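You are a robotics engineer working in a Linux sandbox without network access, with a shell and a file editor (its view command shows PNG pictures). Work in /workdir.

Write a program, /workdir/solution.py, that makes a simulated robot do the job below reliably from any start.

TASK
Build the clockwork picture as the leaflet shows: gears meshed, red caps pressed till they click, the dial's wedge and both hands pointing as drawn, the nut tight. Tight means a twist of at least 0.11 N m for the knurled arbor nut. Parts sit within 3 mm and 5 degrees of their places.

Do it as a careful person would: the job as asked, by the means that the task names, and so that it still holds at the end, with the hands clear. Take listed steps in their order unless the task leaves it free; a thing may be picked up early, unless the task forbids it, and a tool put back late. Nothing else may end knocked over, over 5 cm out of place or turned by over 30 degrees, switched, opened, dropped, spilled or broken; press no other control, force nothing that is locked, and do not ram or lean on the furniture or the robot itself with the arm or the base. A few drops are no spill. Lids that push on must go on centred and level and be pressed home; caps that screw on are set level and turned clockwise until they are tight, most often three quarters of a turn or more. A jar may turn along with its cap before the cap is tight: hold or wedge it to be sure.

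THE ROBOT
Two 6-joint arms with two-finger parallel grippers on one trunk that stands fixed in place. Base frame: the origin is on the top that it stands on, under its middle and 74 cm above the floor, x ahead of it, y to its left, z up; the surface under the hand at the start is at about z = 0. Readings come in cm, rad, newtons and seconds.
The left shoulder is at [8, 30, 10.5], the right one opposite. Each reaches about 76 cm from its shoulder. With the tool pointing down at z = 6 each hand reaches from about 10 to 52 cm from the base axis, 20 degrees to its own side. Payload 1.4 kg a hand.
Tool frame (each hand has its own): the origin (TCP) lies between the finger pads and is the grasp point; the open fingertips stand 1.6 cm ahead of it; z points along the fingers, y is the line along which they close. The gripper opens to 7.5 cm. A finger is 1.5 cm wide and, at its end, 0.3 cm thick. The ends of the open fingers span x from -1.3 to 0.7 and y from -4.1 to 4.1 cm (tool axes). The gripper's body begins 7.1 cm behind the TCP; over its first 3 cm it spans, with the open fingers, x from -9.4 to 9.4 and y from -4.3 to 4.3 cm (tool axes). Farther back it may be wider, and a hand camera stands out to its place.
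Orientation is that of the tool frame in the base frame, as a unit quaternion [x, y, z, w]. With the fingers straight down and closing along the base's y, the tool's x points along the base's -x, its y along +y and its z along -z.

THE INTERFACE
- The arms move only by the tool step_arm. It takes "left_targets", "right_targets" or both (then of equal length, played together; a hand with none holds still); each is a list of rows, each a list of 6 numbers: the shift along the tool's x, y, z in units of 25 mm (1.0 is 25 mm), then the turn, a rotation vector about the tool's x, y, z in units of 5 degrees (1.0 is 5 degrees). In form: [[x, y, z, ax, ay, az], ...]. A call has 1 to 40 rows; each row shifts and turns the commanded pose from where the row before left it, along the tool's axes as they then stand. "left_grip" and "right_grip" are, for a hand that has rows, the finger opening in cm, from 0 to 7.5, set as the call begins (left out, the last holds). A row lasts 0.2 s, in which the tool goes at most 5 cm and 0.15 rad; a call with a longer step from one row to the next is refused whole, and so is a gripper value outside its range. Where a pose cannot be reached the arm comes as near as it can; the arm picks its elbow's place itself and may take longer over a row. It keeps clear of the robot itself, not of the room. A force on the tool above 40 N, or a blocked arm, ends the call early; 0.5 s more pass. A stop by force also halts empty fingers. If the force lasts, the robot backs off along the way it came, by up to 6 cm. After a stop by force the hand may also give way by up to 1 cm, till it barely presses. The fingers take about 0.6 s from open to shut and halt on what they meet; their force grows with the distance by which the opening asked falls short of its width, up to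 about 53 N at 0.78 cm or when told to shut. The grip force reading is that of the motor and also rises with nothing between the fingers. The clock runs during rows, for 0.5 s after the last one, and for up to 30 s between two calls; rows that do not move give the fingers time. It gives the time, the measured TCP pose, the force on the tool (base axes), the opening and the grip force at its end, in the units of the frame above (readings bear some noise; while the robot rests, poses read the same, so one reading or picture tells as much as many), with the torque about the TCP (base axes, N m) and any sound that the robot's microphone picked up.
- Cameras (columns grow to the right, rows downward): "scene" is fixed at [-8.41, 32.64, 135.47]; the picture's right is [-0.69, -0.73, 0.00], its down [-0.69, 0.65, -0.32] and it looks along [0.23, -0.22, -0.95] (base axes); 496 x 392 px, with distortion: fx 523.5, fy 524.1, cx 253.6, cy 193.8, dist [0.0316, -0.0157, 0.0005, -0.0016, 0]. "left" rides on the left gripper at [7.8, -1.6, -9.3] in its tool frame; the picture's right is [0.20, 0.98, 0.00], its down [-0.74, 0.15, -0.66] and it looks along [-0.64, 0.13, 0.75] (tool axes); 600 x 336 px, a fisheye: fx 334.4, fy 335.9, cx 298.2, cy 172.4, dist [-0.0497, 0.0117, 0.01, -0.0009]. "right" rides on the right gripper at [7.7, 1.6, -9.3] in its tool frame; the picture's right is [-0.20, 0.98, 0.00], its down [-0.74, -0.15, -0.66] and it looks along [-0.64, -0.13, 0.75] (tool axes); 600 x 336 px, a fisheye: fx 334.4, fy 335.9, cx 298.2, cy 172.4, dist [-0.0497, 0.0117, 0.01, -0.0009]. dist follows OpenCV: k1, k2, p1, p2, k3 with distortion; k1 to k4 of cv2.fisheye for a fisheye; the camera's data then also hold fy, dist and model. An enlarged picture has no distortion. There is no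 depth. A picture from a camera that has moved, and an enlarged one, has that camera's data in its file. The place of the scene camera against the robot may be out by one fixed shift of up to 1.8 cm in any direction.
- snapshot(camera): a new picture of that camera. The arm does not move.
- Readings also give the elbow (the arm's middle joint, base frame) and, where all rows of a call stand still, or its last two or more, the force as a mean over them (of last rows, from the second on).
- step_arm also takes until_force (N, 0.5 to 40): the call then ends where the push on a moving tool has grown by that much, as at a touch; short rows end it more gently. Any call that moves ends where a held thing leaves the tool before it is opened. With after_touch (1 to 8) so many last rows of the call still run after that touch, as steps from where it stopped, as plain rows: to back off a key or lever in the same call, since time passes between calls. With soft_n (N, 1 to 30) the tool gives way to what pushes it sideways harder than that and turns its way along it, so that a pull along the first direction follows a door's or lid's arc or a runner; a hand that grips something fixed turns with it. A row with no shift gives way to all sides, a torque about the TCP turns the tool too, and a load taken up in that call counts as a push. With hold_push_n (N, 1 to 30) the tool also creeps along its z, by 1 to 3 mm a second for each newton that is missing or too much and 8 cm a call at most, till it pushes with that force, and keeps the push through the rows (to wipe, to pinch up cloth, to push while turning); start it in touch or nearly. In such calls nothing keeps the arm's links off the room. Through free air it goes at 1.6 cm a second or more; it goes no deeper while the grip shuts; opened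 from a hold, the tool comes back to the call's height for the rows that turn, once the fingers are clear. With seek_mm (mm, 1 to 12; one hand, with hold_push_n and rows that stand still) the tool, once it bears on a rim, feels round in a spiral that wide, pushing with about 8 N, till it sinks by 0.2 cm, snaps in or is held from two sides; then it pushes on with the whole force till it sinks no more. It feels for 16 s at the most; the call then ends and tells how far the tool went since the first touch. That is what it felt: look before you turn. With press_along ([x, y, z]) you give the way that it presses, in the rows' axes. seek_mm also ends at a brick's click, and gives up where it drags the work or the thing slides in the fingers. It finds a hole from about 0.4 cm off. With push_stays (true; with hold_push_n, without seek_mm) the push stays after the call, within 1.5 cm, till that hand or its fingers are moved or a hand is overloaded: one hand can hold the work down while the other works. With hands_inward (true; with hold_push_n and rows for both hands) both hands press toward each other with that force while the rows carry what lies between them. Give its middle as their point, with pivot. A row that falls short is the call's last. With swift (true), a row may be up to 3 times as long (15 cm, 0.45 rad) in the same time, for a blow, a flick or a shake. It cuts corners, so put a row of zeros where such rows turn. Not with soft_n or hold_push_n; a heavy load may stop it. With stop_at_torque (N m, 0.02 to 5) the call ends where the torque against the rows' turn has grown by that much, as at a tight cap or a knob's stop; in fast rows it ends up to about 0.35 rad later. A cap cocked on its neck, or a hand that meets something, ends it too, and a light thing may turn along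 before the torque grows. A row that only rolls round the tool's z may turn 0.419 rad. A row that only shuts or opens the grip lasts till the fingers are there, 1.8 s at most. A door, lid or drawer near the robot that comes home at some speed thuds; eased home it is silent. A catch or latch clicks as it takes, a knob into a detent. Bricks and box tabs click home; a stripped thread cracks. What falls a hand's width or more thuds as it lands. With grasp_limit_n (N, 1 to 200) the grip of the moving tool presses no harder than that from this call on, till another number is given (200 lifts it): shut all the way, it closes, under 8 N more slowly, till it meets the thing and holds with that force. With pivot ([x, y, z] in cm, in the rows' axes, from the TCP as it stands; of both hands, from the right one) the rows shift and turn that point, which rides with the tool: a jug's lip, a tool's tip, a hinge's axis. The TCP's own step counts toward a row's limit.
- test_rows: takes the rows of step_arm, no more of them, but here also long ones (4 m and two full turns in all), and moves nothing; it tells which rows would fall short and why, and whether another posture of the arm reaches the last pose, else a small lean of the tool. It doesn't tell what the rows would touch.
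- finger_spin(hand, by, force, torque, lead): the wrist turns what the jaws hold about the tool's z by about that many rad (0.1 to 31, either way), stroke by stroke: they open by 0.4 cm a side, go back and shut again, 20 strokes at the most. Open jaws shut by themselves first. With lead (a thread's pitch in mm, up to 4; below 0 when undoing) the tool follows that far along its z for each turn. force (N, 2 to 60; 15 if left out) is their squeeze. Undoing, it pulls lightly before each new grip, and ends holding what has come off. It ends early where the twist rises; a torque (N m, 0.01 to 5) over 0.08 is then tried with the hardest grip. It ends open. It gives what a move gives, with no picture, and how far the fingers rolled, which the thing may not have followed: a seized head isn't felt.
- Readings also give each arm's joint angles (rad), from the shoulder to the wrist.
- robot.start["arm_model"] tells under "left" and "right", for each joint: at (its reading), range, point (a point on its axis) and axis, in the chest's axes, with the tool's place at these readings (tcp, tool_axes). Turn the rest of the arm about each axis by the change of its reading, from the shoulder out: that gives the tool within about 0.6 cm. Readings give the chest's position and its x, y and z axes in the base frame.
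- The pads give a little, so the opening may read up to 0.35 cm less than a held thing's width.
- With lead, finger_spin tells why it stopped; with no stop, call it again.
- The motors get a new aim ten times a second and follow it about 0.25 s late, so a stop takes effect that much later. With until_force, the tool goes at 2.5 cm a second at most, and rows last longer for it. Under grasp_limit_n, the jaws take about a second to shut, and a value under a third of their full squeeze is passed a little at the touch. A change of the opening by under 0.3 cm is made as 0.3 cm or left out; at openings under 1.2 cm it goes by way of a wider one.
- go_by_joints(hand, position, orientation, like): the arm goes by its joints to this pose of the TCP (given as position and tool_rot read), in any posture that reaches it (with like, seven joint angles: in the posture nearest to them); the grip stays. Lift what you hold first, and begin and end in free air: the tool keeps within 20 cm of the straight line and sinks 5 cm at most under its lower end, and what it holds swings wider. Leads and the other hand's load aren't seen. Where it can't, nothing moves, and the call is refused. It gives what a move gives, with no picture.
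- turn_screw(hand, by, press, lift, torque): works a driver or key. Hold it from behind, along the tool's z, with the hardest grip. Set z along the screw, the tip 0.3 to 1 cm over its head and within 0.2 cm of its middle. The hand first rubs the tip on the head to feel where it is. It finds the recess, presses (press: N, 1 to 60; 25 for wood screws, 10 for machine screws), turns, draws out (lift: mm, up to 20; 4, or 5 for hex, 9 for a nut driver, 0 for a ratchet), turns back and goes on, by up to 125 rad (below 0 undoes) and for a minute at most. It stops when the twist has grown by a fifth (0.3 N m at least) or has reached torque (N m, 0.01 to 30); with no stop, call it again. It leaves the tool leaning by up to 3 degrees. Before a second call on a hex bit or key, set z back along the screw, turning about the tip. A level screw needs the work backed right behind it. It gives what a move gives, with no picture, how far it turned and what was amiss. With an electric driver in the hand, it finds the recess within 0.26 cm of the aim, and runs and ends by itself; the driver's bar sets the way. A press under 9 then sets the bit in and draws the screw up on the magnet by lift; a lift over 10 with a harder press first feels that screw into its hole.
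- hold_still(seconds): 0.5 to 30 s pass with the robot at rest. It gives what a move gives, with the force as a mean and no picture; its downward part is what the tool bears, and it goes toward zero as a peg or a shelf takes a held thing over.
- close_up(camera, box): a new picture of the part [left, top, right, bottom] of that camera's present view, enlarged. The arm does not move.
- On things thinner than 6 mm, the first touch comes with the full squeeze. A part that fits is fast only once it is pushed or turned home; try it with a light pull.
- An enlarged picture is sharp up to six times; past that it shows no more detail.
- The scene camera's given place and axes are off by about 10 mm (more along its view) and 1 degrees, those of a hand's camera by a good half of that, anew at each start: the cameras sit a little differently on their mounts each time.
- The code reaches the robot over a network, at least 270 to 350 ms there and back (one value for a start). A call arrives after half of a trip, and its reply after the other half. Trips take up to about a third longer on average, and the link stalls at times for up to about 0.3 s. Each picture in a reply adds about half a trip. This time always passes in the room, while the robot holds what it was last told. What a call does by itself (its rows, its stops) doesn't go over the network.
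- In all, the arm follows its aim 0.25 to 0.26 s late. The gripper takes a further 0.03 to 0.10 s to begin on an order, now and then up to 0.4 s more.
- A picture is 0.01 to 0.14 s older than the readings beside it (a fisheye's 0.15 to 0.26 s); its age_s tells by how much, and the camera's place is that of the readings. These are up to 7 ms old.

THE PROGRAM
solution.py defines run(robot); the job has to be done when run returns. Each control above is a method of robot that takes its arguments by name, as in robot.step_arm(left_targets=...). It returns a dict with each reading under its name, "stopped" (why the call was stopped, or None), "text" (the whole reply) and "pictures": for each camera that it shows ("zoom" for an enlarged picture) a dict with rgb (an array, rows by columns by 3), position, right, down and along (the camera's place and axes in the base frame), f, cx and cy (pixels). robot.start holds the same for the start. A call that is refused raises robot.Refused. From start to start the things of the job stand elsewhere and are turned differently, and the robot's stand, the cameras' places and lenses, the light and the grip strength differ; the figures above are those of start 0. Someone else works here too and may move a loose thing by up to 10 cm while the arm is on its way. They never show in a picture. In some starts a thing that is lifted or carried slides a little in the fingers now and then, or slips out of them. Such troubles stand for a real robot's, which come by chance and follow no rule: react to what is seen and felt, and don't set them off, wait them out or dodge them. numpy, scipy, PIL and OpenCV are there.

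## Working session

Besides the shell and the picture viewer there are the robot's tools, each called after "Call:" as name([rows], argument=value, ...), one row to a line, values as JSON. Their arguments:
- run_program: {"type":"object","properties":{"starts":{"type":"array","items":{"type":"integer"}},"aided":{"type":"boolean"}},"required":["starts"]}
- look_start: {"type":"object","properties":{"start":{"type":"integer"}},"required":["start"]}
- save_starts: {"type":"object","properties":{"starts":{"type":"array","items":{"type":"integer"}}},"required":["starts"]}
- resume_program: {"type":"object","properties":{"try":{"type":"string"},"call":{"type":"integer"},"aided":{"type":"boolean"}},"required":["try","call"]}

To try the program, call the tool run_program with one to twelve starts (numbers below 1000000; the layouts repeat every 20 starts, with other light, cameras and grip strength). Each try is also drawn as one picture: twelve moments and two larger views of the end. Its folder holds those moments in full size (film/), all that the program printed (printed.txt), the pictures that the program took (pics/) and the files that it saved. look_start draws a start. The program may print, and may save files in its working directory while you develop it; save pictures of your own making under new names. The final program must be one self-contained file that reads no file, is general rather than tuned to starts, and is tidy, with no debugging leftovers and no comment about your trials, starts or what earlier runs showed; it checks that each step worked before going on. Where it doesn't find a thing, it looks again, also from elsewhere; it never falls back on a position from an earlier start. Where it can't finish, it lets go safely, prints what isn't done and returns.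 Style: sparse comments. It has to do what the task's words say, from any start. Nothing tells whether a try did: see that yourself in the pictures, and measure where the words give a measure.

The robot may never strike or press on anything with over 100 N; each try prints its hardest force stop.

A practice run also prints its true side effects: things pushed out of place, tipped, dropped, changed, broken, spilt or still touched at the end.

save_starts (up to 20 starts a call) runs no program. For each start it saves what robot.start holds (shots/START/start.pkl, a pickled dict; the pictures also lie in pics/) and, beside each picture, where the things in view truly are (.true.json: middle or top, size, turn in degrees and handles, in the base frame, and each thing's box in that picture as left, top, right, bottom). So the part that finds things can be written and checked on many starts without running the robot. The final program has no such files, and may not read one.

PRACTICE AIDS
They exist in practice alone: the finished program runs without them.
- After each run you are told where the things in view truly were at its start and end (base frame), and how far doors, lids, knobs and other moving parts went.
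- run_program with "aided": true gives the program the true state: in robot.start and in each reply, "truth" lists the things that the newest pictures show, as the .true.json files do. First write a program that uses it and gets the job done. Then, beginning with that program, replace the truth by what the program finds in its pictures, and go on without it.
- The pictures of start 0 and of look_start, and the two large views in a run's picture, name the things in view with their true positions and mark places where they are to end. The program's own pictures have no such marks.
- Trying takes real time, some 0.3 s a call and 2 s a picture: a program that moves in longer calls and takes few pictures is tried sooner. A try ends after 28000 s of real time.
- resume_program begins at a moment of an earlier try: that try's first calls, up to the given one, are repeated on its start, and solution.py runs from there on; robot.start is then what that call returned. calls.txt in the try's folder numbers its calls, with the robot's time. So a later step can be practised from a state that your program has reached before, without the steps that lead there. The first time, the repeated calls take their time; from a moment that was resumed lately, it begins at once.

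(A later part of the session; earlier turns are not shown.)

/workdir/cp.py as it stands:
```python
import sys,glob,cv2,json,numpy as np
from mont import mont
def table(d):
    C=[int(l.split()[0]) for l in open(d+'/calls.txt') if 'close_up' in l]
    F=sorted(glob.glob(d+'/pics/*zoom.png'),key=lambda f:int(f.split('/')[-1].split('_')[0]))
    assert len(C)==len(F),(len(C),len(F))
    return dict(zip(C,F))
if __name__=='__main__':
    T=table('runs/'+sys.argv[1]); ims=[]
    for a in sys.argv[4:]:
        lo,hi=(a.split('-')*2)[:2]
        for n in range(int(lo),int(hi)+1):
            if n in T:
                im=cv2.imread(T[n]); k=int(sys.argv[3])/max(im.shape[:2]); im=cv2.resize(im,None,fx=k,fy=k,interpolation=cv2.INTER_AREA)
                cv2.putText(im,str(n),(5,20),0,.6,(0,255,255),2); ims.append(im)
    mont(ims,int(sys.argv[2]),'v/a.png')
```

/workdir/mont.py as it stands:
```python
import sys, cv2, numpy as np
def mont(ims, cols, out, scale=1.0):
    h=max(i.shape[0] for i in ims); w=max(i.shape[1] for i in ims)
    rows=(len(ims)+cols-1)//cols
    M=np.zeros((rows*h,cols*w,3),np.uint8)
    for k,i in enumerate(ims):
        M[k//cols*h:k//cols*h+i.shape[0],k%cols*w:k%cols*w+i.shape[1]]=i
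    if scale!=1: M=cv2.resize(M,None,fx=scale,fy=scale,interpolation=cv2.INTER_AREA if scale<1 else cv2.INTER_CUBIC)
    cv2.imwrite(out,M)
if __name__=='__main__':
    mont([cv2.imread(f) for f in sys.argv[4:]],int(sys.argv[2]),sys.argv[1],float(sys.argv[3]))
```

```bash
cd /workdir && cat src/bench.py; cat stub_flip.py; ls *.py
```

```text
from search import *

GOOD = 0.55
CARRY_HEIGHT, EMPTY_HEIGHT = 8.6, 10.5
WALL_DISTANCE = 64.0
AHEAD = np.array([29.0, 0.0, 0.0])
SLATE_BOX = [110, 10, 490, 250]


class Part:
    def __init__(self, kind, pose):
        self.kind, self.pose = kind, pose
        self.in_hand = None

    @property
    def middle(self):
        return apply(self.pose, [0, 0, self.kind.height / 2])

    @property
    def tilt(self):
        return angle(self.pose[:3, 2], UP)


class Bench:
    """What is known of the table: the slate, the loose parts, the fitted parts and the free places."""

    def __init__(self, robot):
        self.left, self.right = self.arms = Arm(robot, "left"), Arm(robot, "right")
        self.slate = None
        self.loose, self.fitted, self.floor = [], [], {}
        self.doubt = np.diag([(1.3 * DEG) ** 2] * 12 + [0.0] * 3)

    def learn(self, arm, seen):
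        """Takes in the slate as a camera sees it; a sighting far from all before means that it was moved."""
        self.doubt += np.diag([(0.05 * DEG) ** 2] * 12 + [1e-3, 1e-3, 1e-6])
        if self.slate is None or not self.update(arm, seen, 60):
            found = arm.eye @ seen
            self.slate = frame(rot_z(heading(found[:3, 0])), [*found[:2, 3], SLATE_TOP])
            self.doubt[12:, 12:] += np.diag([25, 25, 0.1])
            self.update(arm, seen, np.inf)

    def update(self, arm, seen, limit):
        """A Kalman step on the joints' offsets and the slate's place, unless the surprise is over the limit."""
        state = np.r_[self.left.offsets, self.right.offsets, self.slate[:2, 3], heading(self.slate[:3, 0])]
        first = 6 * self.arms.index(arm)

        def miss(x):
            sighted = frame(rot_z(x[14]), [*x[12:14], SLATE_TOP]) @ inv(arm.mount @ seen)
            modelled = arm.corrected(x[first:first + 6])
            return np.r_[sighted[:3, 3] - modelled[:3, 3], rotvec(sighted[:3, :3] @ modelled[:3, :3].T)]

        error = miss(state)
        J = np.array([miss(state + step) - error for step in 1e-4 * np.eye(15)]).T / 1e-4
        weight = np.linalg.inv(J @ self.doubt @ J.T + np.diag([0.2] * 3 + [0.5 * DEG] * 3) ** 2)
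        log("surprise", error @ weight @ error)
        if error @ weight @ error > limit:
            return False
        gain = self.doubt @ J.T @ weight
        state -= gain @ error
        self.doubt -= gain @ J @ self.doubt
        log("learn", arm.side, error[:3], error[3:] / DEG, "->", miss(state)[:3], miss(state)[3:] / DEG, state[first:first + 6] / DEG, state[12:14], state[14] / DEG)
        self.slate = frame(rot_z(state[14]), [*state[12:14], SLATE_TOP])
        for each, offsets in zip(self.arms, (state[:6], state[6:12])):
            each.offsets, each.tool = offsets, each.corrected(offsets)
        return True

    def cover(self, arm, slate):
        """What hides the slate, which is given in the camera frame."""
        poses = [(slate @ p.pose, p) for p in self.fitted] + [(inv(arm.eye) @ p.pose, p) for p in self.loose]
        return screen(arm.solids() + [(T, piece) for T, p in poses if norm(T[:3, 3]) < 35 for piece in p.kind.solids])

    def cover_of(self, arm, part, slate=None):
        """What hides a part: the gripper, and on the slate the posts and the parts above it."""
        if slate is None:
            return screen(arm.solids(False))
        T, level = inv(arm.eye) @ slate, (inv(slate) @ part.pose)[2, 3]
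        above = [(T @ p.pose, piece) for p in self.fitted if p.pose[2, 3] > level + 0.4 for piece in p.kind.solids]
        return screen(arm.solids(False) + above + [(T, piece) for piece in POSTS if part.kind is not CAP])

    def sight(self, arm, last=None):
        """The slate's pose as this arm's camera has it from where it is."""
        view = arm.picture(SLATE_BOX)
        T = inv(arm.eye) @ (self.slate if last is None else last)
        hidden = self.cover(arm, T)
        found = fit(view, SLATE, T, (5, 3, 2, 2), hidden, limit=900)
        if last is None or found.score < 0.7:
            seeds = [view.edge_map(T[2, 3]).search(SLATE, shifted(T, [0, 0, d]), 2, hidden) for d in (-0.5, 0, 0.5)]
            for seed in leading(seeds, 2):
                other = fit(view, SLATE, seed.T, (9, 6, 4, 3, 2, 2), self.cover(arm, seed.T), limit=900)
                found = best_of(found, other)
        log("sight", found.score, found.count, gap(found.T, T)[0])
        if found.score < GOOD or found.count < 40:
            found = Overview(arm).slate()
            log("sight wide", found.score, found.count)
            if found.score < 0.5 or found.count < 40:
                raise Astray(arm)
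            last = None
        if last is None:
            self.learn(arm, found.T)
        return arm.eye @ found.T

    def other(self, arm):
        return self.right if arm is self.left else self.left

    def stand_back(self, arm):
        if gap(arm.tool, arm.parked)[0] > 2:
            arm.travel(arm.parked, height=EMPTY_HEIGHT)

    def make_way(self, arm):
        self.stand_back(self.other(arm))

    def face_slate(self, arm, short, azimuth, height, roll, grip):
        """Brings a hand toward the slate, short of its middle and off to one side."""
        self.make_way(arm)
        aim = (AHEAD if self.slate is None else self.slate[:3, 3]) - arm.chain.base
        T = arm.chain.pose(np.clip(norm(aim[:2]) - short, 20, 36), heading(aim) + arm.way * azimuth * DEG, height,
                           arm.way * roll * DEG)
        arm.travel(arm.raised(T, height), height=EMPTY_HEIGHT, grip=grip)

    def find_slate(self, arm):
        """Looks at the slate from several sides, which also shows how the arm's joints are out."""
        sightings = 0
        for station in ((14, 7, 16, 0), (9, 27, 12, -70), (11, -10, 12, 45),
                        (16, -13, 16, 0), (16, 32, 16, 0), (16, 67, 16, 0)):
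            self.face_slate(arm, *station, grip=0 if arm.measured else 7.5)
            if not arm.measured:
                arm.measured = arm.find_fingers()
                arm.grip(0)
            picture = Overview(arm)
            found = picture.slate()
            log("slate", found.score, found.count)
            if arm.measured and found.score > 0.5 and found.count > 120:
                self.learn(arm, found.T)
                sightings += 1
            if sightings == 3:
                return
        if not sightings:
            raise Setback("the slate was not found")

    def on_slate(self, points, margin=0.0):
        return (np.abs(apply(inv(self.slate), points)[..., :2]) < np.array([13.5, 8.5]) + margin).all(-1)

    def everything(self):
        return self.loose + [Part(p.kind, self.slate @ p.pose) for p in self.fitted]

    def missing(self, kind):
        return sum(p.kind is kind for p in self.loose + self.fitted) < (len(AXLES) if kind is CAP else 1)

    def remember(self, kind, pose):
        part = Part(kind, pose)
        self.loose = [p for p in self.loose if (p.kind is not kind or kind is CAP)
                      and norm(p.middle - part.middle) > (1.5 if p.kind is kind else 0.8)] + [part]
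        return part

    def is_fitted(self, part):
        gaps = [apply(self.slate, p.middle) - part.middle for p in self.fitted if p.kind is part.kind]
        return any(norm(d) < 1.2 or norm(d) < 2 and abs(d[2]) < 0.6 for d in gaps)

    def identify(self, arm, picture, kind, spot):
        """The part of this kind that lies near the spot, if there is one."""
        found, view = Fit(None), picture.view
        if kind.large:
            found = locate(view, kind, picture.eye, spot, 1.5, picture.hidden)
            log("wide", kind.name, spot, found.score, found.count)
            if found.score < 0.37:
                return None
            spot = Part(kind, picture.eye @ found.T).middle
        if found.score < 0.68:
            view = arm.zoom(apply(inv(picture.eye), spot), kind.radius + 1)
            found = locate(view, kind, picture.eye, spot, 0.8, picture.hidden)
        part = Part(kind, picture.eye @ found.T)
        log("scan", kind.name, spot, found.score, found.count, part.pose[:3, 3], part.tilt / DEG)
        sure = found.score > GOOD and found.count > (65 if kind.large else 35)
        if part.middle[0] > self.back + 4:
            sure = sure and found.score > 0.68 and not (kind.large and part.tilt > 25 * DEG)
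        return part if sure and has_colour(arm, view, kind, found.T) and not self.is_fitted(part) else None

    def scan(self, arm, kinds, thorough, tried):
        """Takes a wide picture and looks closely at each place where one of these parts may lie."""
        picture = Overview(arm)
        self.floor.update(picture.floor())
        eye = picture.eye[:3, 3]
        proposals = [(kind, spot) for kind in kinds for spot in picture.spots(
            kind, kind.colour, 0.25 if thorough else 0.4 if kind.large else 0.55)[:8 if kind is CAP else 4]]
        proposals += [(kind, spot) for kind in kinds if thorough or kind.large
                      for spot in picture.spots(kind, "busy", 0.35)[:6]]
        for kind, spot in proposals:
            if self.on_slate(spot, -0.5):
                spot = eye + (spot - eye) * (eye[2] - 2.5) / (eye[2] - spot[2])
            doubted = [p for p in self.loose if thorough and kind.large and p.kind.large]
            known = any(norm((p.middle - spot)[:2]) < (p.kind.radius if p.kind.large and not (
                kind is CAP and self.on_slate(spot)) else 1.3) for p in self.everything() if p not in doubted)
            distance = min(norm(spot - a.chain.base) for a in self.arms)
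            within_reach = (7.5 if thorough else 11) < distance < 54 and norm(spot) > 10
            if known or not (self.missing(kind) or kind is CAP) or not within_reach:
                continue
            if self.on_slate(spot) and not thorough or sum(k is kind and norm(p - spot) < 1.5 for k, p in tried) > 1:
                continue
            part = self.identify(arm, picture, kind, spot)
            if part:
                self.remember(kind, part.pose)
            elif not picture.hidden(apply(inv(picture.eye), spot + ring(kind.radius, 6) @ np.eye(2, 3))).any():
                tried.append((kind, spot))

    @property
    def back(self):
        """The x of the slate's farthest corner, behind which the leaflet stands."""
        return apply(self.slate, box(27, 17) @ np.eye(2, 3))[:, 0].max()

    @property
    def wall(self):
        """The y beyond which the room's side wall may stand."""
        return self.slate[1, 3] - WALL_DISTANCE

    def watch(self, arm, radius, azimuth, roll):
        """Brings the camera over the table, short of the wall."""
        azimuth = max(azimuth, np.arcsin(np.clip((self.wall + 12 - arm.chain.base[1]) / radius, -1, 1)))
        arm.travel(arm.chain.pose(radius, azimuth, 14, roll), height=EMPTY_HEIGHT, grip=0)

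    def survey(self, arm, kinds, roll=90, shift=0, thorough=False):
        way, tried = arm.way, []
        self.make_way(arm)
        for azimuth in np.arange(-55, 70, 17) + shift:
            self.watch(arm, 28 if roll else 24, way * azimuth * DEG, way * roll * DEG)
            self.scan(arm, kinds, thorough, tried)
            some, every = any(p.kind in kinds for p in self.loose), not any(map(self.missing, kinds))
            if (some if thorough else every and azimuth > 0) or arm.tool[1, 3] < self.wall + 13:
                return

    def hunt(self, kind, near=None):
        """Finds a loose part of this kind: round the place where it was last, then all over the table."""
        def found():
            return [p for p in self.loose if p.kind is kind]

        arms = self.arms if kind in GEARS.values() else self.arms[::-1]
        if near is not None:
            arm = min(self.arms, key=lambda a: norm(near - a.chain.base))
            radius, azimuth, tried = norm((near - arm.chain.base)[:2]), heading(near - arm.chain.base), []
            self.make_way(arm)
            for side in (-1, 1, 0):
                if not found():
                    at = np.clip(radius, 20, 31) if side else np.clip(radius - 7, 16, 25)
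                    self.watch(arm, at, azimuth - side * 9 / at, side * 80 * DEG)
                    self.scan(arm, [kind], True, tried)
        for roll, shift in ((90, 8), (0, -5), (-90, 30)):
            for arm in arms:
                if not found():
                    self.survey(arm, [kind], roll, shift, True)
        if not found():
            raise Hopeless(f"no loose {kind.name} was found")
import sys,os; sys.path[:0]=['/workdir','/workdir/src']
from tape import Tape
import devlog, job, search, numpy as np
def run(robot):
    sys.stdout=open('log.txt','w',buffering=1)
    import shutil; shutil.copytree('/workdir/src','src',dirs_exist_ok=True,ignore=shutil.ignore_patterns('__pycache__'))
    devlog.robot=robot=Tape(robot)
    job.STEPS=[s for s in job.STEPS if s[0] is job.NUT]
    job.KINDS[:5]=[]
    job.TIME_LIMIT=400
    true_side=search.either_side; state={'inv':True}
    def es(view,kind,found,hidden):
        f=true_side(view,kind,found,hidden)
        return search.Fit(f.T@search.frame(search.DOWN,1.5*search.UP),f.score,f.count) if state['inv'] and kind is job.NUT else f
    search.either_side=es
    attempt=job.Job.attempt
    def att(self,kind,seats):
        nuts=[p for p in self.bench.loose if p.kind is kind]
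        if state['inv'] and nuts and nuts[0].tilt<0.5:
            state['inv']=False; self.last_seen[kind]=nuts[0].middle; self.bench.loose.remove(nuts[0]); self.planner.forget(); devlog.log('NOW FLIPPED')
        return attempt(self,kind,seats)
    job.Job.attempt=att
    def done(self,seat): raise job.Hopeless('END: on the arbor %s'%self.threaded[:3,3])
    job.Job.tighten=done
    job.run(robot)
a_cue.py
a_joint.py
a_wall.py
build.py
calib.py
cp.py
dev0.py
dv.py
kin.py
lastview.py
lg.py
lint.py
m_body.py
m_body2.py
m_body3.py
m_body4.py
m_body5.py
m_cap.py
m_cap2.py
m_f2.py
m_f3.py
m_fing.py
m_gear.py
m_slate.py
m_small.py
mont.py
o_cap.py
o_caph.py
o_col.py
o_cue.py
o_cue2.py
o_flat.py
o_fp.py
o_loadstat.py
o_loc.py
o_miss.py
o_moves.py
o_near.py
o_nut.py
o_nut2.py
o_other.py
o_plan.py
o_plan2.py
o_rep.py
o_slips.py
o_stroke.py
o_stroke2.py
o_tint.py
o_tint2.py
o_track.py
pics.py
probe.py
prof.py
sm.py
sol_v15.py
sol_v19.py
sol_v20.py
solution.py
stub.py
stub_flip.py
stub_pop.py
tape.py
trainview.py
truth.py
```

```bash
cd /workdir && python cp.py 036_start9039 6 270 398-420 455-456 464-465 534-535 542-543 551-576 688-689
```

```text
(no output)
```

View /workdir/v/a.png

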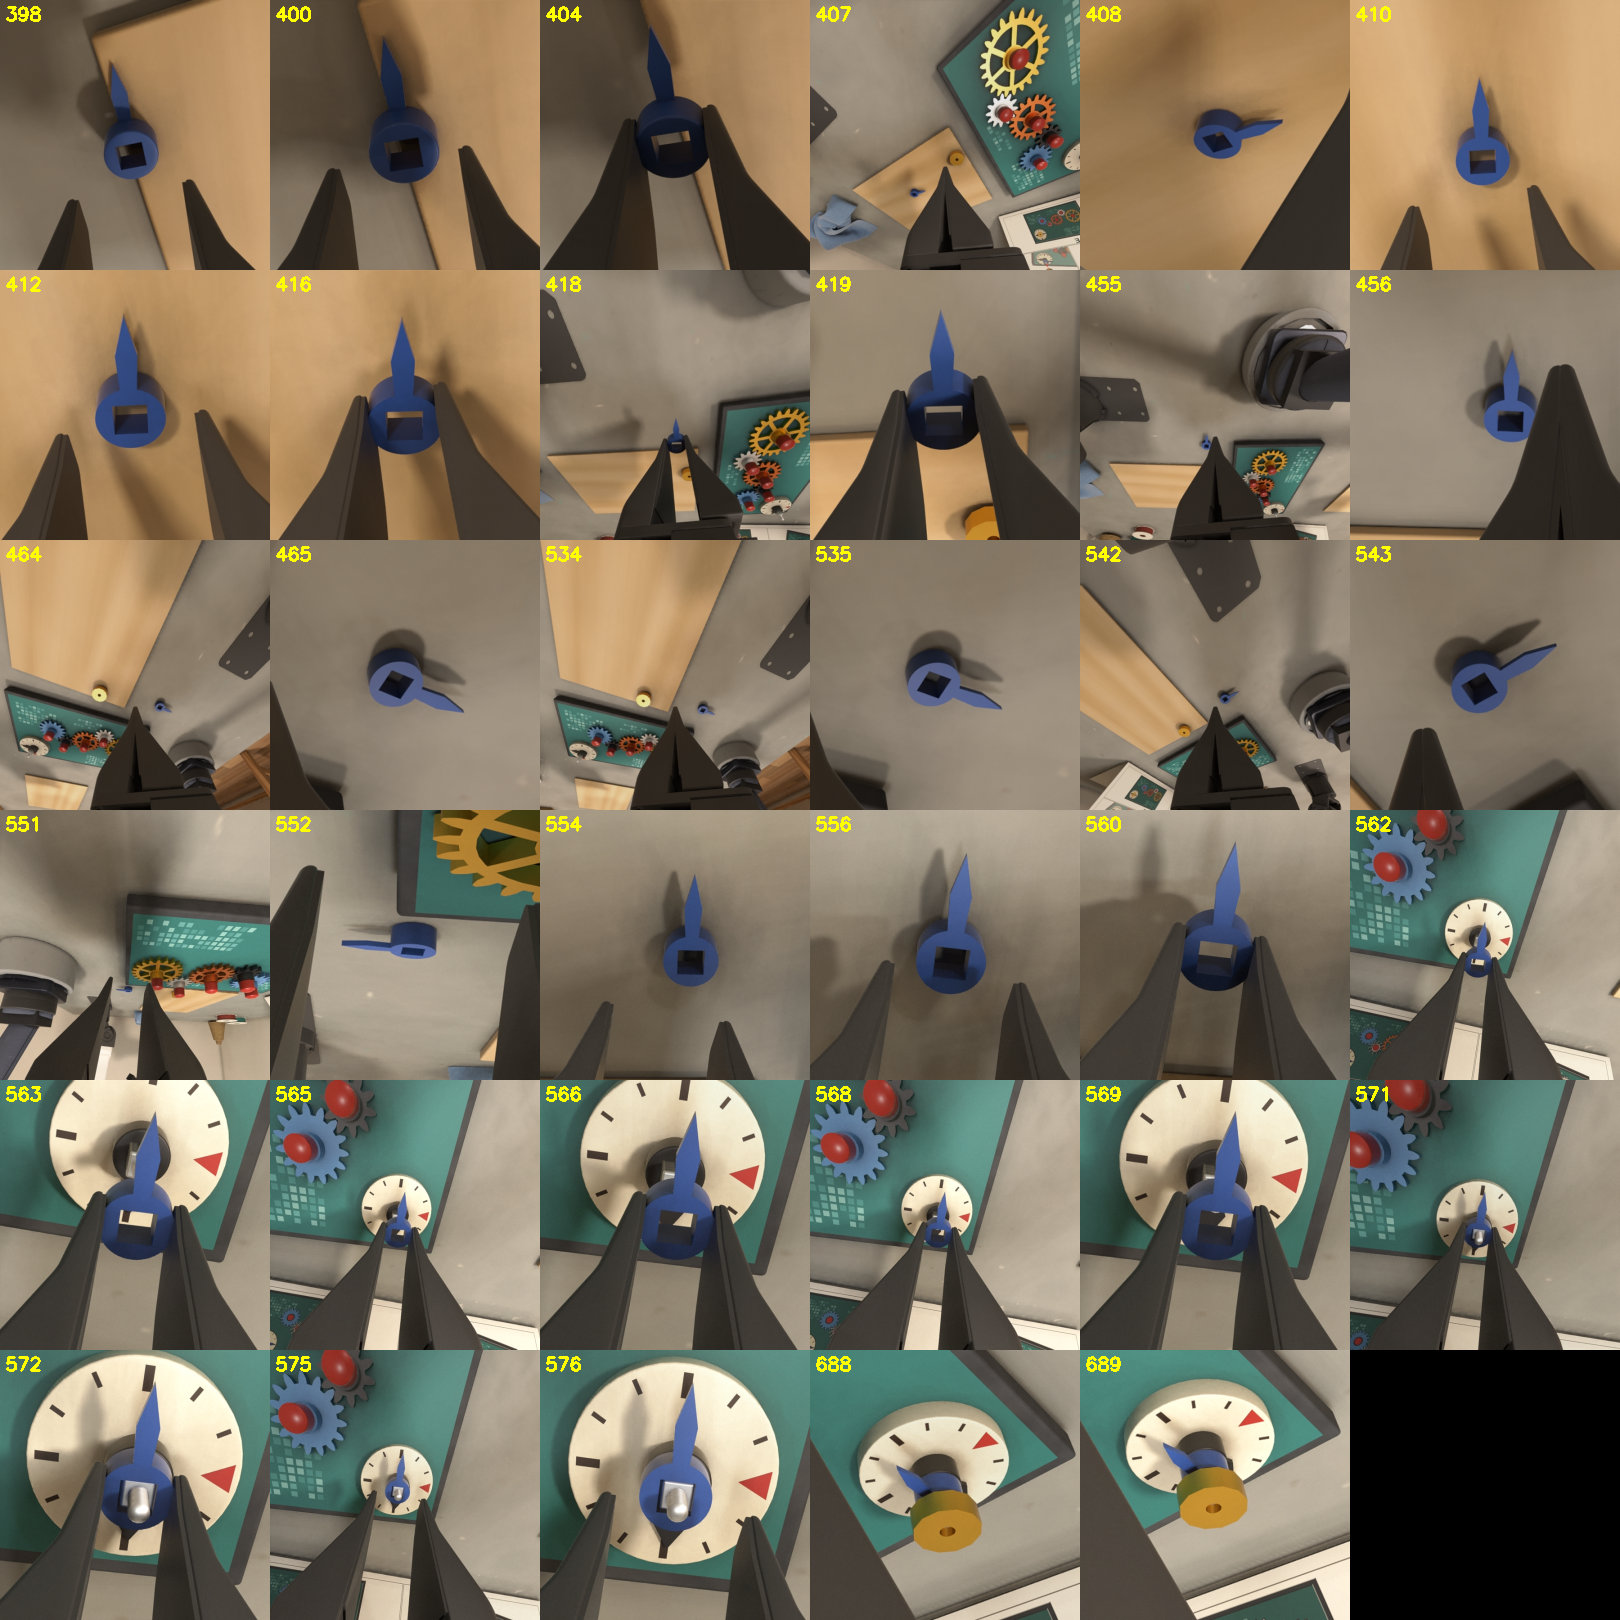

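```bash
cd /workdir && cat src/fit.py tape.py o_nut2.py pics.py; cat runs/036_start9039/pics/747_zoom.json
```

```text
from geo import *


class Shape:
    """Edges of a rigid thing in its own frame, and a height map that says what hides them."""

    def __init__(self):
        self.rows, self.soft, self.cones = [], [], []
        self.heights = None

    def outline(self, poly, z, face=1, step=0.12, colour=(0, 0, 0), wall=True, trim=0.0):
        """Edge of a level face. The polygon runs anticlockwise round the material."""
        for a, b in zip(poly, np.roll(poly, -1, axis=0)):
            length = norm(b - a)
            t = (b - a) / length
            n = max(1, round((length - 2 * trim) / step))
            side = [t[1], -t[0], 0] if wall else [0, 0, face]
            for s in trim + (np.arange(n) + 0.5) / n * (length - 2 * trim):
                self.rows.append([*(a + s * t), z, *t, 0, 0, 0, face, *side, *colour])

    def circle(self, r, z, at=(0, 0), face=1, hole=False, step=0.12):
        way = -1 if hole else 1
        for d in ring(1, max(12, round(2 * np.pi * r / step))):
            side = [0, 0, face] if hole else [*d, 0]
            self.rows.append([*(at + r * d), z, -way * d[1], way * d[0], 0, 0, 0, face, *side, 0, 0, 0])

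    def lathe(self, profile, step=0.07):
        """A convex body of revolution, given as (radius, height) from the bottom's middle to the top's."""
        profile = np.array(profile, float)
        along = unit(np.diff(profile, axis=0))
        for (r, z), s, t in zip(profile[1:-1], along, along[1:]):
            for d in ring(1, max(12, round(2 * np.pi * r / step))):
                row = [*(r * d), z, -d[1], d[0], 0, *(s[1] * d), -s[0], *(t[1] * d), -t[0], 0, 0, 0]
                (self.rows if s @ t < 0.8 else self.soft).append(row)
        self.cones += [(np.zeros(2), *a, *b) for a, b in zip(profile, profile[1:]) if b[1] > a[1] + 0.01]

    def barrel(self, r, z0, z1, at=(0, 0)):
        self.cones.append((np.array(at, float), r, z0, r, z1))

    def corners(self, poly, z0, z1, step=0.15):
        for before, a, after in zip(np.roll(poly, 1, axis=0), poly, np.roll(poly, -1, axis=0)):
            s, t = unit(a - before), unit(after - a)
            for z in np.arange(z0 + step, z1 - step / 2, step):
                self.rows.append([*a, z, 0, 0, 1, s[1], -s[0], 0, t[1], -t[0], 0, 0, 0, 0])

    def line(self, a, b, step=0.12):
        a, b = np.array(a, float), np.array(b, float)
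        n = max(1, round(norm(b - a) / step))
        for s in (np.arange(n) + 0.5) / n:
            self.rows.append([*(a + s * (b - a)), *unit(b - a), 1, 0, 0, 0, 0, -1, 0, 0, 0])

    def solid(self, layers, radius):
        self.span, self.cell = radius + 0.2, 0.02
        n = int(2 * self.span / self.cell)
        self.heights = np.full((n, n), -9, np.float32)
        for poly, z in layers:
            cv2.fillPoly(self.heights, [np.round((poly + self.span) / self.cell * 16).astype(np.int32)], z, shift=4)
        self.heights = cv2.erode(self.heights, np.ones((5, 5), np.uint8))
        self.top = max(z for _, z in layers)

    def done(self):
        self.rows, self.soft = np.array(self.rows, float), np.array(self.soft, float).reshape(-1, 15)
        return self

    def hides(self, X, eye):
        if self.heights is None or eye[2] < self.top:
            return np.zeros(len(X), bool)
        ray = (eye - X) / np.maximum(eye[2] - X[:, 2:], 1e-3)
        rise = np.maximum(self.top - X[:, 2:], 0) * np.linspace(0.05, 1, 14)
        Q = X[:, None] + ray[:, None] * rise[..., None]
        ij = np.clip(((Q[..., :2] + self.span) / self.cell + 0.5).astype(int), 0, len(self.heights) - 1)
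        return (self.heights[ij[..., 1], ij[..., 0]] > Q[..., 2] + 0.02).any(axis=1)

    def visible(self, T):
        """Points, tangents and colour steps of the edges that a camera sees, with T the thing in its frame."""
        eye = inv(T)[:3, 3]
        facing = [[(e[:, k:k + 3] * unit(eye - e[:, :3])).sum(1) for k in (6, 9)] for e in (self.rows, self.soft)]
        e = np.vstack([self.rows[np.maximum(*facing[0]) > 0.08], self.soft[np.multiply(*facing[1]) < 0]])
        X, D, C = [e[:, :3]], [e[:, 3:6]], [e[:, 12:]]
        for at, r0, z0, r1, z1 in self.cones:
            d = eye[:2] - at
            cosine = (r0 + (r1 - r0) / (z1 - z0) * (eye[2] - z0)) / (norm(d) + 1e-9)
            n = round(np.hypot(r1 - r0, z1 - z0) / 0.08)
            for way in (-1, 1) if abs(cosine) < 0.97 and n else ():
                a = heading(d) + way * np.arccos(cosine)
                ends = np.array([[at[0] + r * np.cos(a), at[1] + r * np.sin(a), z] for r, z in ((r0, z0), (r1, z1))])
                X.append(ends[0] + (np.arange(n)[:, None] + 0.5) / n * (ends[1] - ends[0]))
                D.append(np.tile(way * unit(ends[1] - ends[0]), (n, 1)))
                C.append(np.zeros((n, 3)))
        X, D, C = np.vstack(X), np.vstack(D), np.vstack(C)
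        keep = ~self.hides(X, eye)
        return X[keep], D[keep], C[keep]


def hull(points):
    return np.unique(ConvexHull(points).equations.round(4), axis=0)


def prism(poly, z0, z1):
    return hull(np.vstack([np.c_[poly, np.full(len(poly), z)] for z in (z0, z1)]))


def screen(solids):
    """A test for points in the camera frame that lie behind any of the (pose, hull) solids."""
    planes = [np.c_[eq[:, :3] @ T[:3, :3].T, eq[:, 3] - eq[:, :3] @ T[:3, :3].T @ T[:3, 3] - 0.06] for T, eq in solids]

    def hidden(P):
        out = np.zeros(len(P), bool)
        for eq in planes:
            rate = P @ eq[:, :3].T
            t = -eq[:, 3] / np.where(rate == 0, 1e-9, rate)
            out |= np.where(rate < 0, t, 0).max(axis=1) < np.minimum(np.where(rate < 0, 1, t).min(axis=1), 1)
        return out

    return hidden


class View:
    """An enlarged picture, which is a plain pinhole image."""

    def __init__(self, picture):
        self.rgb, self.f = picture["rgb"], picture["f"]
        self.c = np.array([picture["cx"], picture["cy"]]) - 0.5
        self.size = np.array(self.rgb.shape[1::-1])
        raw = self.rgb.astype(np.float32)
        self.fine = cv2.GaussianBlur(raw, (0, 0), 0.8)
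        self.coarse = cv2.GaussianBlur(raw, (0, 0), 1.6)
        self.maps = {}
        self.grain = max(0.25, 1.5 * float(np.median(np.abs(np.diff(self.fine[::3], axis=1)))))

    def edge_map(self, depth, cell=0.07):
        shrink = max(1, round(cell * self.f / depth))
        if shrink not in self.maps:
            self.maps[shrink] = EdgeMap(self, shrink)
        return self.maps[shrink]

    def project(self, X):
        return X[..., :2] / np.maximum(X[..., 2:], 0.3) * self.f + self.c

    def inside(self, uv, margin=3):
        return ((uv > margin) & (uv < self.size - 1 - margin)).all(axis=-1)

    def sample(self, uv, image=None):
        flat = uv.reshape(len(uv), -1, 2).astype(np.float32)
        got = cv2.remap(self.fine if image is None else image, flat, None, cv2.INTER_LINEAR,
                        borderMode=cv2.BORDER_REPLICATE)
        return got.reshape(uv.shape[:-1] + got.shape[2:])

    def edges(self, uv, n, reach, colour):
        """The three strongest edges across each model edge: their offsets in pixels and their weights."""
        stride = 1.0 if reach <= 9 else 2.0
        s = np.arange(-int(reach / stride) - 2, int(reach / stride) + 3) * stride
        along = np.c_[-n[:, 1], n[:, 0]][:, None, None] * (np.array([-1.5, 0, 1.5]) * stride)[:, None]
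        strip = self.sample((uv[:, None] + s[:, None] * n[:, None])[:, :, None] + along,
                            self.fine if stride == 1 else self.coarse)
        profile = strip.mean(axis=2)
        g = (profile[:, 2:] - profile[:, :-2]) / 2
        sideways = norm(strip[:, 1:-1, 2] - strip[:, 1:-1, 0], axis=2) / 3
        size = norm(g, axis=2)
        strength = np.where(colour.any(axis=1)[:, None], -(g * colour[:, None]).sum(2), size)
        a, b, c = strength[:, :-2], strength[:, 1:-1], strength[:, 2:]
        peak = (b > a) & (b >= c) & (b > 1.5 * self.grain) & (sideways[:, 1:-1] < 0.7 * size[:, 1:-1])
        where = s[2:-2] + stride * 0.5 * (a - c) / np.minimum(a - 2 * b + c, -1e-6)
        floor = 3 * self.grain + 0.012 * profile[:, 2:-2].sum(2) / 3
        nearby = cv2.dilate(b, np.ones((1, 9), np.uint8))
        weight = np.where(peak, b * b / (b * b + floor * floor + np.maximum(nearby * nearby - 2 * b * b, 0)), 0)
        best = np.argsort(-np.where(peak, b, 0), axis=1)[:, :3]
        return np.take_along_axis(where, best, 1), np.take_along_axis(weight, best, 1)


class Fit:
    """A pose in the camera frame, with the share and the number of its edge points that the picture bears out."""

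    def __init__(self, T, score=0.0, count=0):
        self.T, self.score, self.count = T, score, count


def best_of(*fits):
    return max(fits, key=lambda f: f.score)


def leading(fits, n):
    return sorted(fits, key=lambda f: -f.score)[:n]


def model_edges(view, shape, T, hidden, limit):
    X, D, C = shape.visible(T)
    P = apply(T, X)
    uv = view.project(P)
    keep = view.inside(uv) & (P[:, 2] > 2)
    if hidden is not None:
        keep[keep] = ~hidden(P[keep])
    keep = np.flatnonzero(keep)
    if len(keep) > limit:
        keep = keep[np.linspace(0, len(keep) - 1, limit).astype(int)]
    X, P, uv = X[keep], P[keep], uv[keep]
    t = unit(view.project(P + 0.01 * D[keep] @ T[:3, :3].T) - uv)
    return X, uv, np.c_[-t[:, 1], t[:, 0]], C[keep]


def fit(view, shape, T, reaches=(12, 6, 3, 2), hidden=None, prior=None, limit=500):
    """Refines the pose T of a shape in the camera frame by drawing its edges onto those of the picture.

    prior is (pose, 6 x 6 stiffness) over shifts and turns along the camera's axes.
    """
    result = Fit(T)
    for reach in reaches:
        X, uv, n, colour = model_edges(view, shape, T, hidden, limit)
        if len(X) <= 5:
            return Fit(T)
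        offsets, weights = view.edges(uv, n, max(reach, 3), colour)
        seen, rows = ((uv - view.c) * n).sum(1)[:, None] + offsets, np.arange(len(X))
        for sigma in reach * np.array([0.7, 0.5, 0.35, 0.3]):
            P = apply(T, X)
            xy = P[:, :2] / P[:, 2:]
            miss = seen - (view.f * (xy * n).sum(1))[:, None]
            pull = weights / (1 + (miss / sigma) ** 2) ** 2
            pick = pull.argmax(axis=1)
            w, r = pull[rows, pick] / max(1.0, sigma) ** 2, miss[rows, pick]
            grad = np.c_[n, -(xy * n).sum(1)] * (view.f / P[:, 2])[:, None]
            J = np.c_[grad, np.cross(P - T[:3, 3], grad)]
            H, g = J.T @ (J * w[:, None]) + np.diag([3.0, 3, 3, 10, 10, 10]), J.T @ (w * r)
            if prior is not None:
                off = np.r_[prior[0][:3, 3] - T[:3, 3], rotvec(prior[0][:3, :3] @ T[:3, :3].T)]
                H, g = H + prior[1], g + prior[1] @ off
            d = np.linalg.solve(H, g)
            T = frame(rot(d[3:]) @ T[:3, :3], T[:3, 3] + d[:3])
        match = (weights * np.exp(-0.5 * (miss / max(0.9, 0.3 * reach)) ** 2)).max(axis=1)
        result = Fit(T, match.mean(), match.sum())
    return result


class EdgeMap:
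    """How strongly each place of a picture looks like an edge of each of 12 directions."""

    def __init__(self, view, shrink):
        self.view, self.shrink = weakref.proxy(view), shrink
        small = cv2.resize(view.fine, None, fx=1 / shrink, fy=1 / shrink, interpolation=cv2.INTER_AREA)
        gx, gy = (cv2.Sobel(small, cv2.CV_32F, a, 1 - a, scale=0.125) for a in (1, 0))
        xx, yy, xy = (gx * gx).sum(2), (gy * gy).sum(2), (gx * gy).sum(2)
        total = xx + yy + (2 + 2 * view.grain + 0.035 * small.mean(2)) ** 2
        maps = []
        for a in np.arange(12) * 2 * np.pi / 12:
            m = np.maximum(((xx - yy) * np.float32(np.cos(a)) + 2 * xy * np.float32(np.sin(a))) / total, 0)
            maps.append(cv2.GaussianBlur(m * m, (0, 0), 0.7))
        self.maps, self.windows = np.array(maps), {}

    def search(self, shape, T, radius, hidden=None):
        """Slides a posed shape across the picture by up to radius (cm); gives the best score and pose."""
        X, uv, n, _ = model_edges(self.view, shape, T, hidden, 160)
        if len(X) < 12:
            return Fit(T)
        depth = apply(T, X)[:, 2].mean()
        reach = 4 * int(np.ceil(radius * self.view.f / depth / self.shrink / 4))
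        if reach not in self.windows:
            padded = np.pad(self.maps, ((0, 0), (reach, reach + 1), (reach, reach + 1)))
            self.windows[reach] = np.lib.stride_tricks.sliding_window_view(padded, (2 * reach + 1,) * 2, (1, 2))
        at = np.round((uv + 0.5) / self.shrink - 0.5).astype(int)
        k = np.round(np.arctan2(n[:, 1], n[:, 0]) / np.pi * 12).astype(int) % 12
        score = self.windows[reach][k, at[:, 1], at[:, 0]].mean(axis=0)
        i, j = np.unravel_index(score.argmax(), score.shape)
        d = np.array([j - reach, i - reach, 0]) * self.shrink * depth / self.view.f
        return Fit(shifted(T, d), score[i, j], len(X))
import pickle,time,sys,cv2,numpy as np
def pack(r):
    r=dict(r)
    if 'pictures' in r: r['pictures']={k:{**p,'rgb':cv2.imencode('.png',p['rgb'],[cv2.IMWRITE_PNG_COMPRESSION,1])[1]} for k,p in r['pictures'].items()}
    return r
def unpack(r):
    r=dict(r)
    if 'pictures' in r: r['pictures']={k:{**p,'rgb':cv2.imdecode(p['rgb'],cv2.IMREAD_COLOR)} for k,p in r['pictures'].items()}
    return r
class Tape:
    def __init__(s,robot):
        s.robot=robot; s.start=robot.start; s.Refused=robot.Refused; s.f=open('tape.pkl','wb'); s.n=0; s.last=robot.start; s.truth=robot.start.get('truth')
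        pickle.dump(('start',{},pack(s.start)),s.f)
    def __getattr__(s,name):
        def call(**kw):
            try: r=getattr(s.robot,name)(**kw)
            except s.Refused as e:
                pickle.dump((name,kw,{'refused':str(e)}),s.f); s.n+=1; raise
            s.n+=1; s.last=r; s.truth=r.get('truth',s.truth); pickle.dump((name,kw,pack(r)),s.f); s.f.flush(); return r
        return call
def read(run):
    import glob
    out=[]
    with open(glob.glob(f'/workdir/runs/{run}*/tape.pkl')[0] if '_' not in run else f'/workdir/runs/{run}/tape.pkl','rb') as f:
        while True:
            try: out.append(pickle.load(f))
            except (EOFError,pickle.UnpicklingError): return out
class Done(BaseException): pass
class Replay:
    class Refused(Exception): pass
    def __init__(s,run,stop=10**9):
        s.calls=read(run); s.start=unpack(s.calls[0][2]); s.n=0; s.stop=stop; s.truth=s.start.get('truth'); s.last=s.start
    def __getattr__(s,name):
        def call(**kw):
            s.n+=1
            if s.n>=len(s.calls) or s.n>s.stop: raise Done('end')
            if s.calls[s.n][0]!=name: raise Done(f'diverged at {s.n}: {name} vs {s.calls[s.n][0]}')
            r=s.calls[s.n][2]
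            if 'refused' in r: raise s.Refused(r['refused'])
            s.last=r; s.truth=r.get('truth',s.truth); return unpack(r)
        return call
import sys,time; sys.path[:0]=['/workdir','/workdir/src']
from tape import *
from job import *
import re,glob
def go(run,calls):
    c=read(run)
    class R: start=unpack(c[0][2])
    arms={s:Arm(R,s) for s in('left','right')}
    out=[]
    for n in calls:
        name,kw,r=c[n]; r=unpack(r); a=arms[kw['camera']]
        k=n
        while 'left_position' not in c[k][2]: k-=1
        a.note(c[k][2]); view=View(r['pictures']['zoom']); eye=a.eye
        t=[x for x in (r.get('truth') or []) if 'arbor nut' in x['name']]
        if not t: continue
        mid=np.array(t[0]['centre']); hidden=screen(a.solids(False))
        P=apply(inv(eye),mid); P=np.array([*((view.size/2-view.c)/view.f),1])*P[2]
        f=locate(view,NUT,eye,apply(eye,P),1.5,hidden,0.7); out.append(f'{n}:{f.score:.2f}/{f.count:.0f}/{angle((eye@f.T)[:3,2],UP)/DEG:.0f}')
    print(run,*out)
go('024_start8050',[449,451,455,459,462,464,468,488,496])
for run in sorted(glob.glob('runs/024_*')):
    run=run[5:]
    if '8050' in run: continue
    calls=[int(m) for m in re.findall(r'^(\d+) (?:look|scan|load|on slate) nut (?:\[.*?\] )?0\.[5-9]',open(f'runs/{run}/log.txt').read(),re.M)][:20]
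    go(run,calls)
import sys; sys.path[:0]=['/workdir','/workdir/src']
from tape import *
from mont import mont
ims=[];cache={}
for a in sys.argv[3:]:
    run,ns=a.split(':')
    if run not in cache: cache={run:read(run)}
    for n in ns.split(','):
        r=unpack(cache[run][int(n)][2]); im=r['pictures']['zoom']['rgb'][...,::-1].copy()
        cv2.putText(im,run+':'+n,(5,20),0,.6,(0,0,255),2); ims.append(im)
mont(ims,int(sys.argv[1]),'v/a.png',float(sys.argv[2]))
{"position": [12.28, 19.08, 24.43], "right": [0.6328, 0.7741, -0.0134], "down": [0.5869, -0.4684, 0.6604], "along": [0.5049, -0.4258, -0.7507], "f": 411.4, "cx": 295.9, "cy": 371.9, "age_s": 0.177}
```

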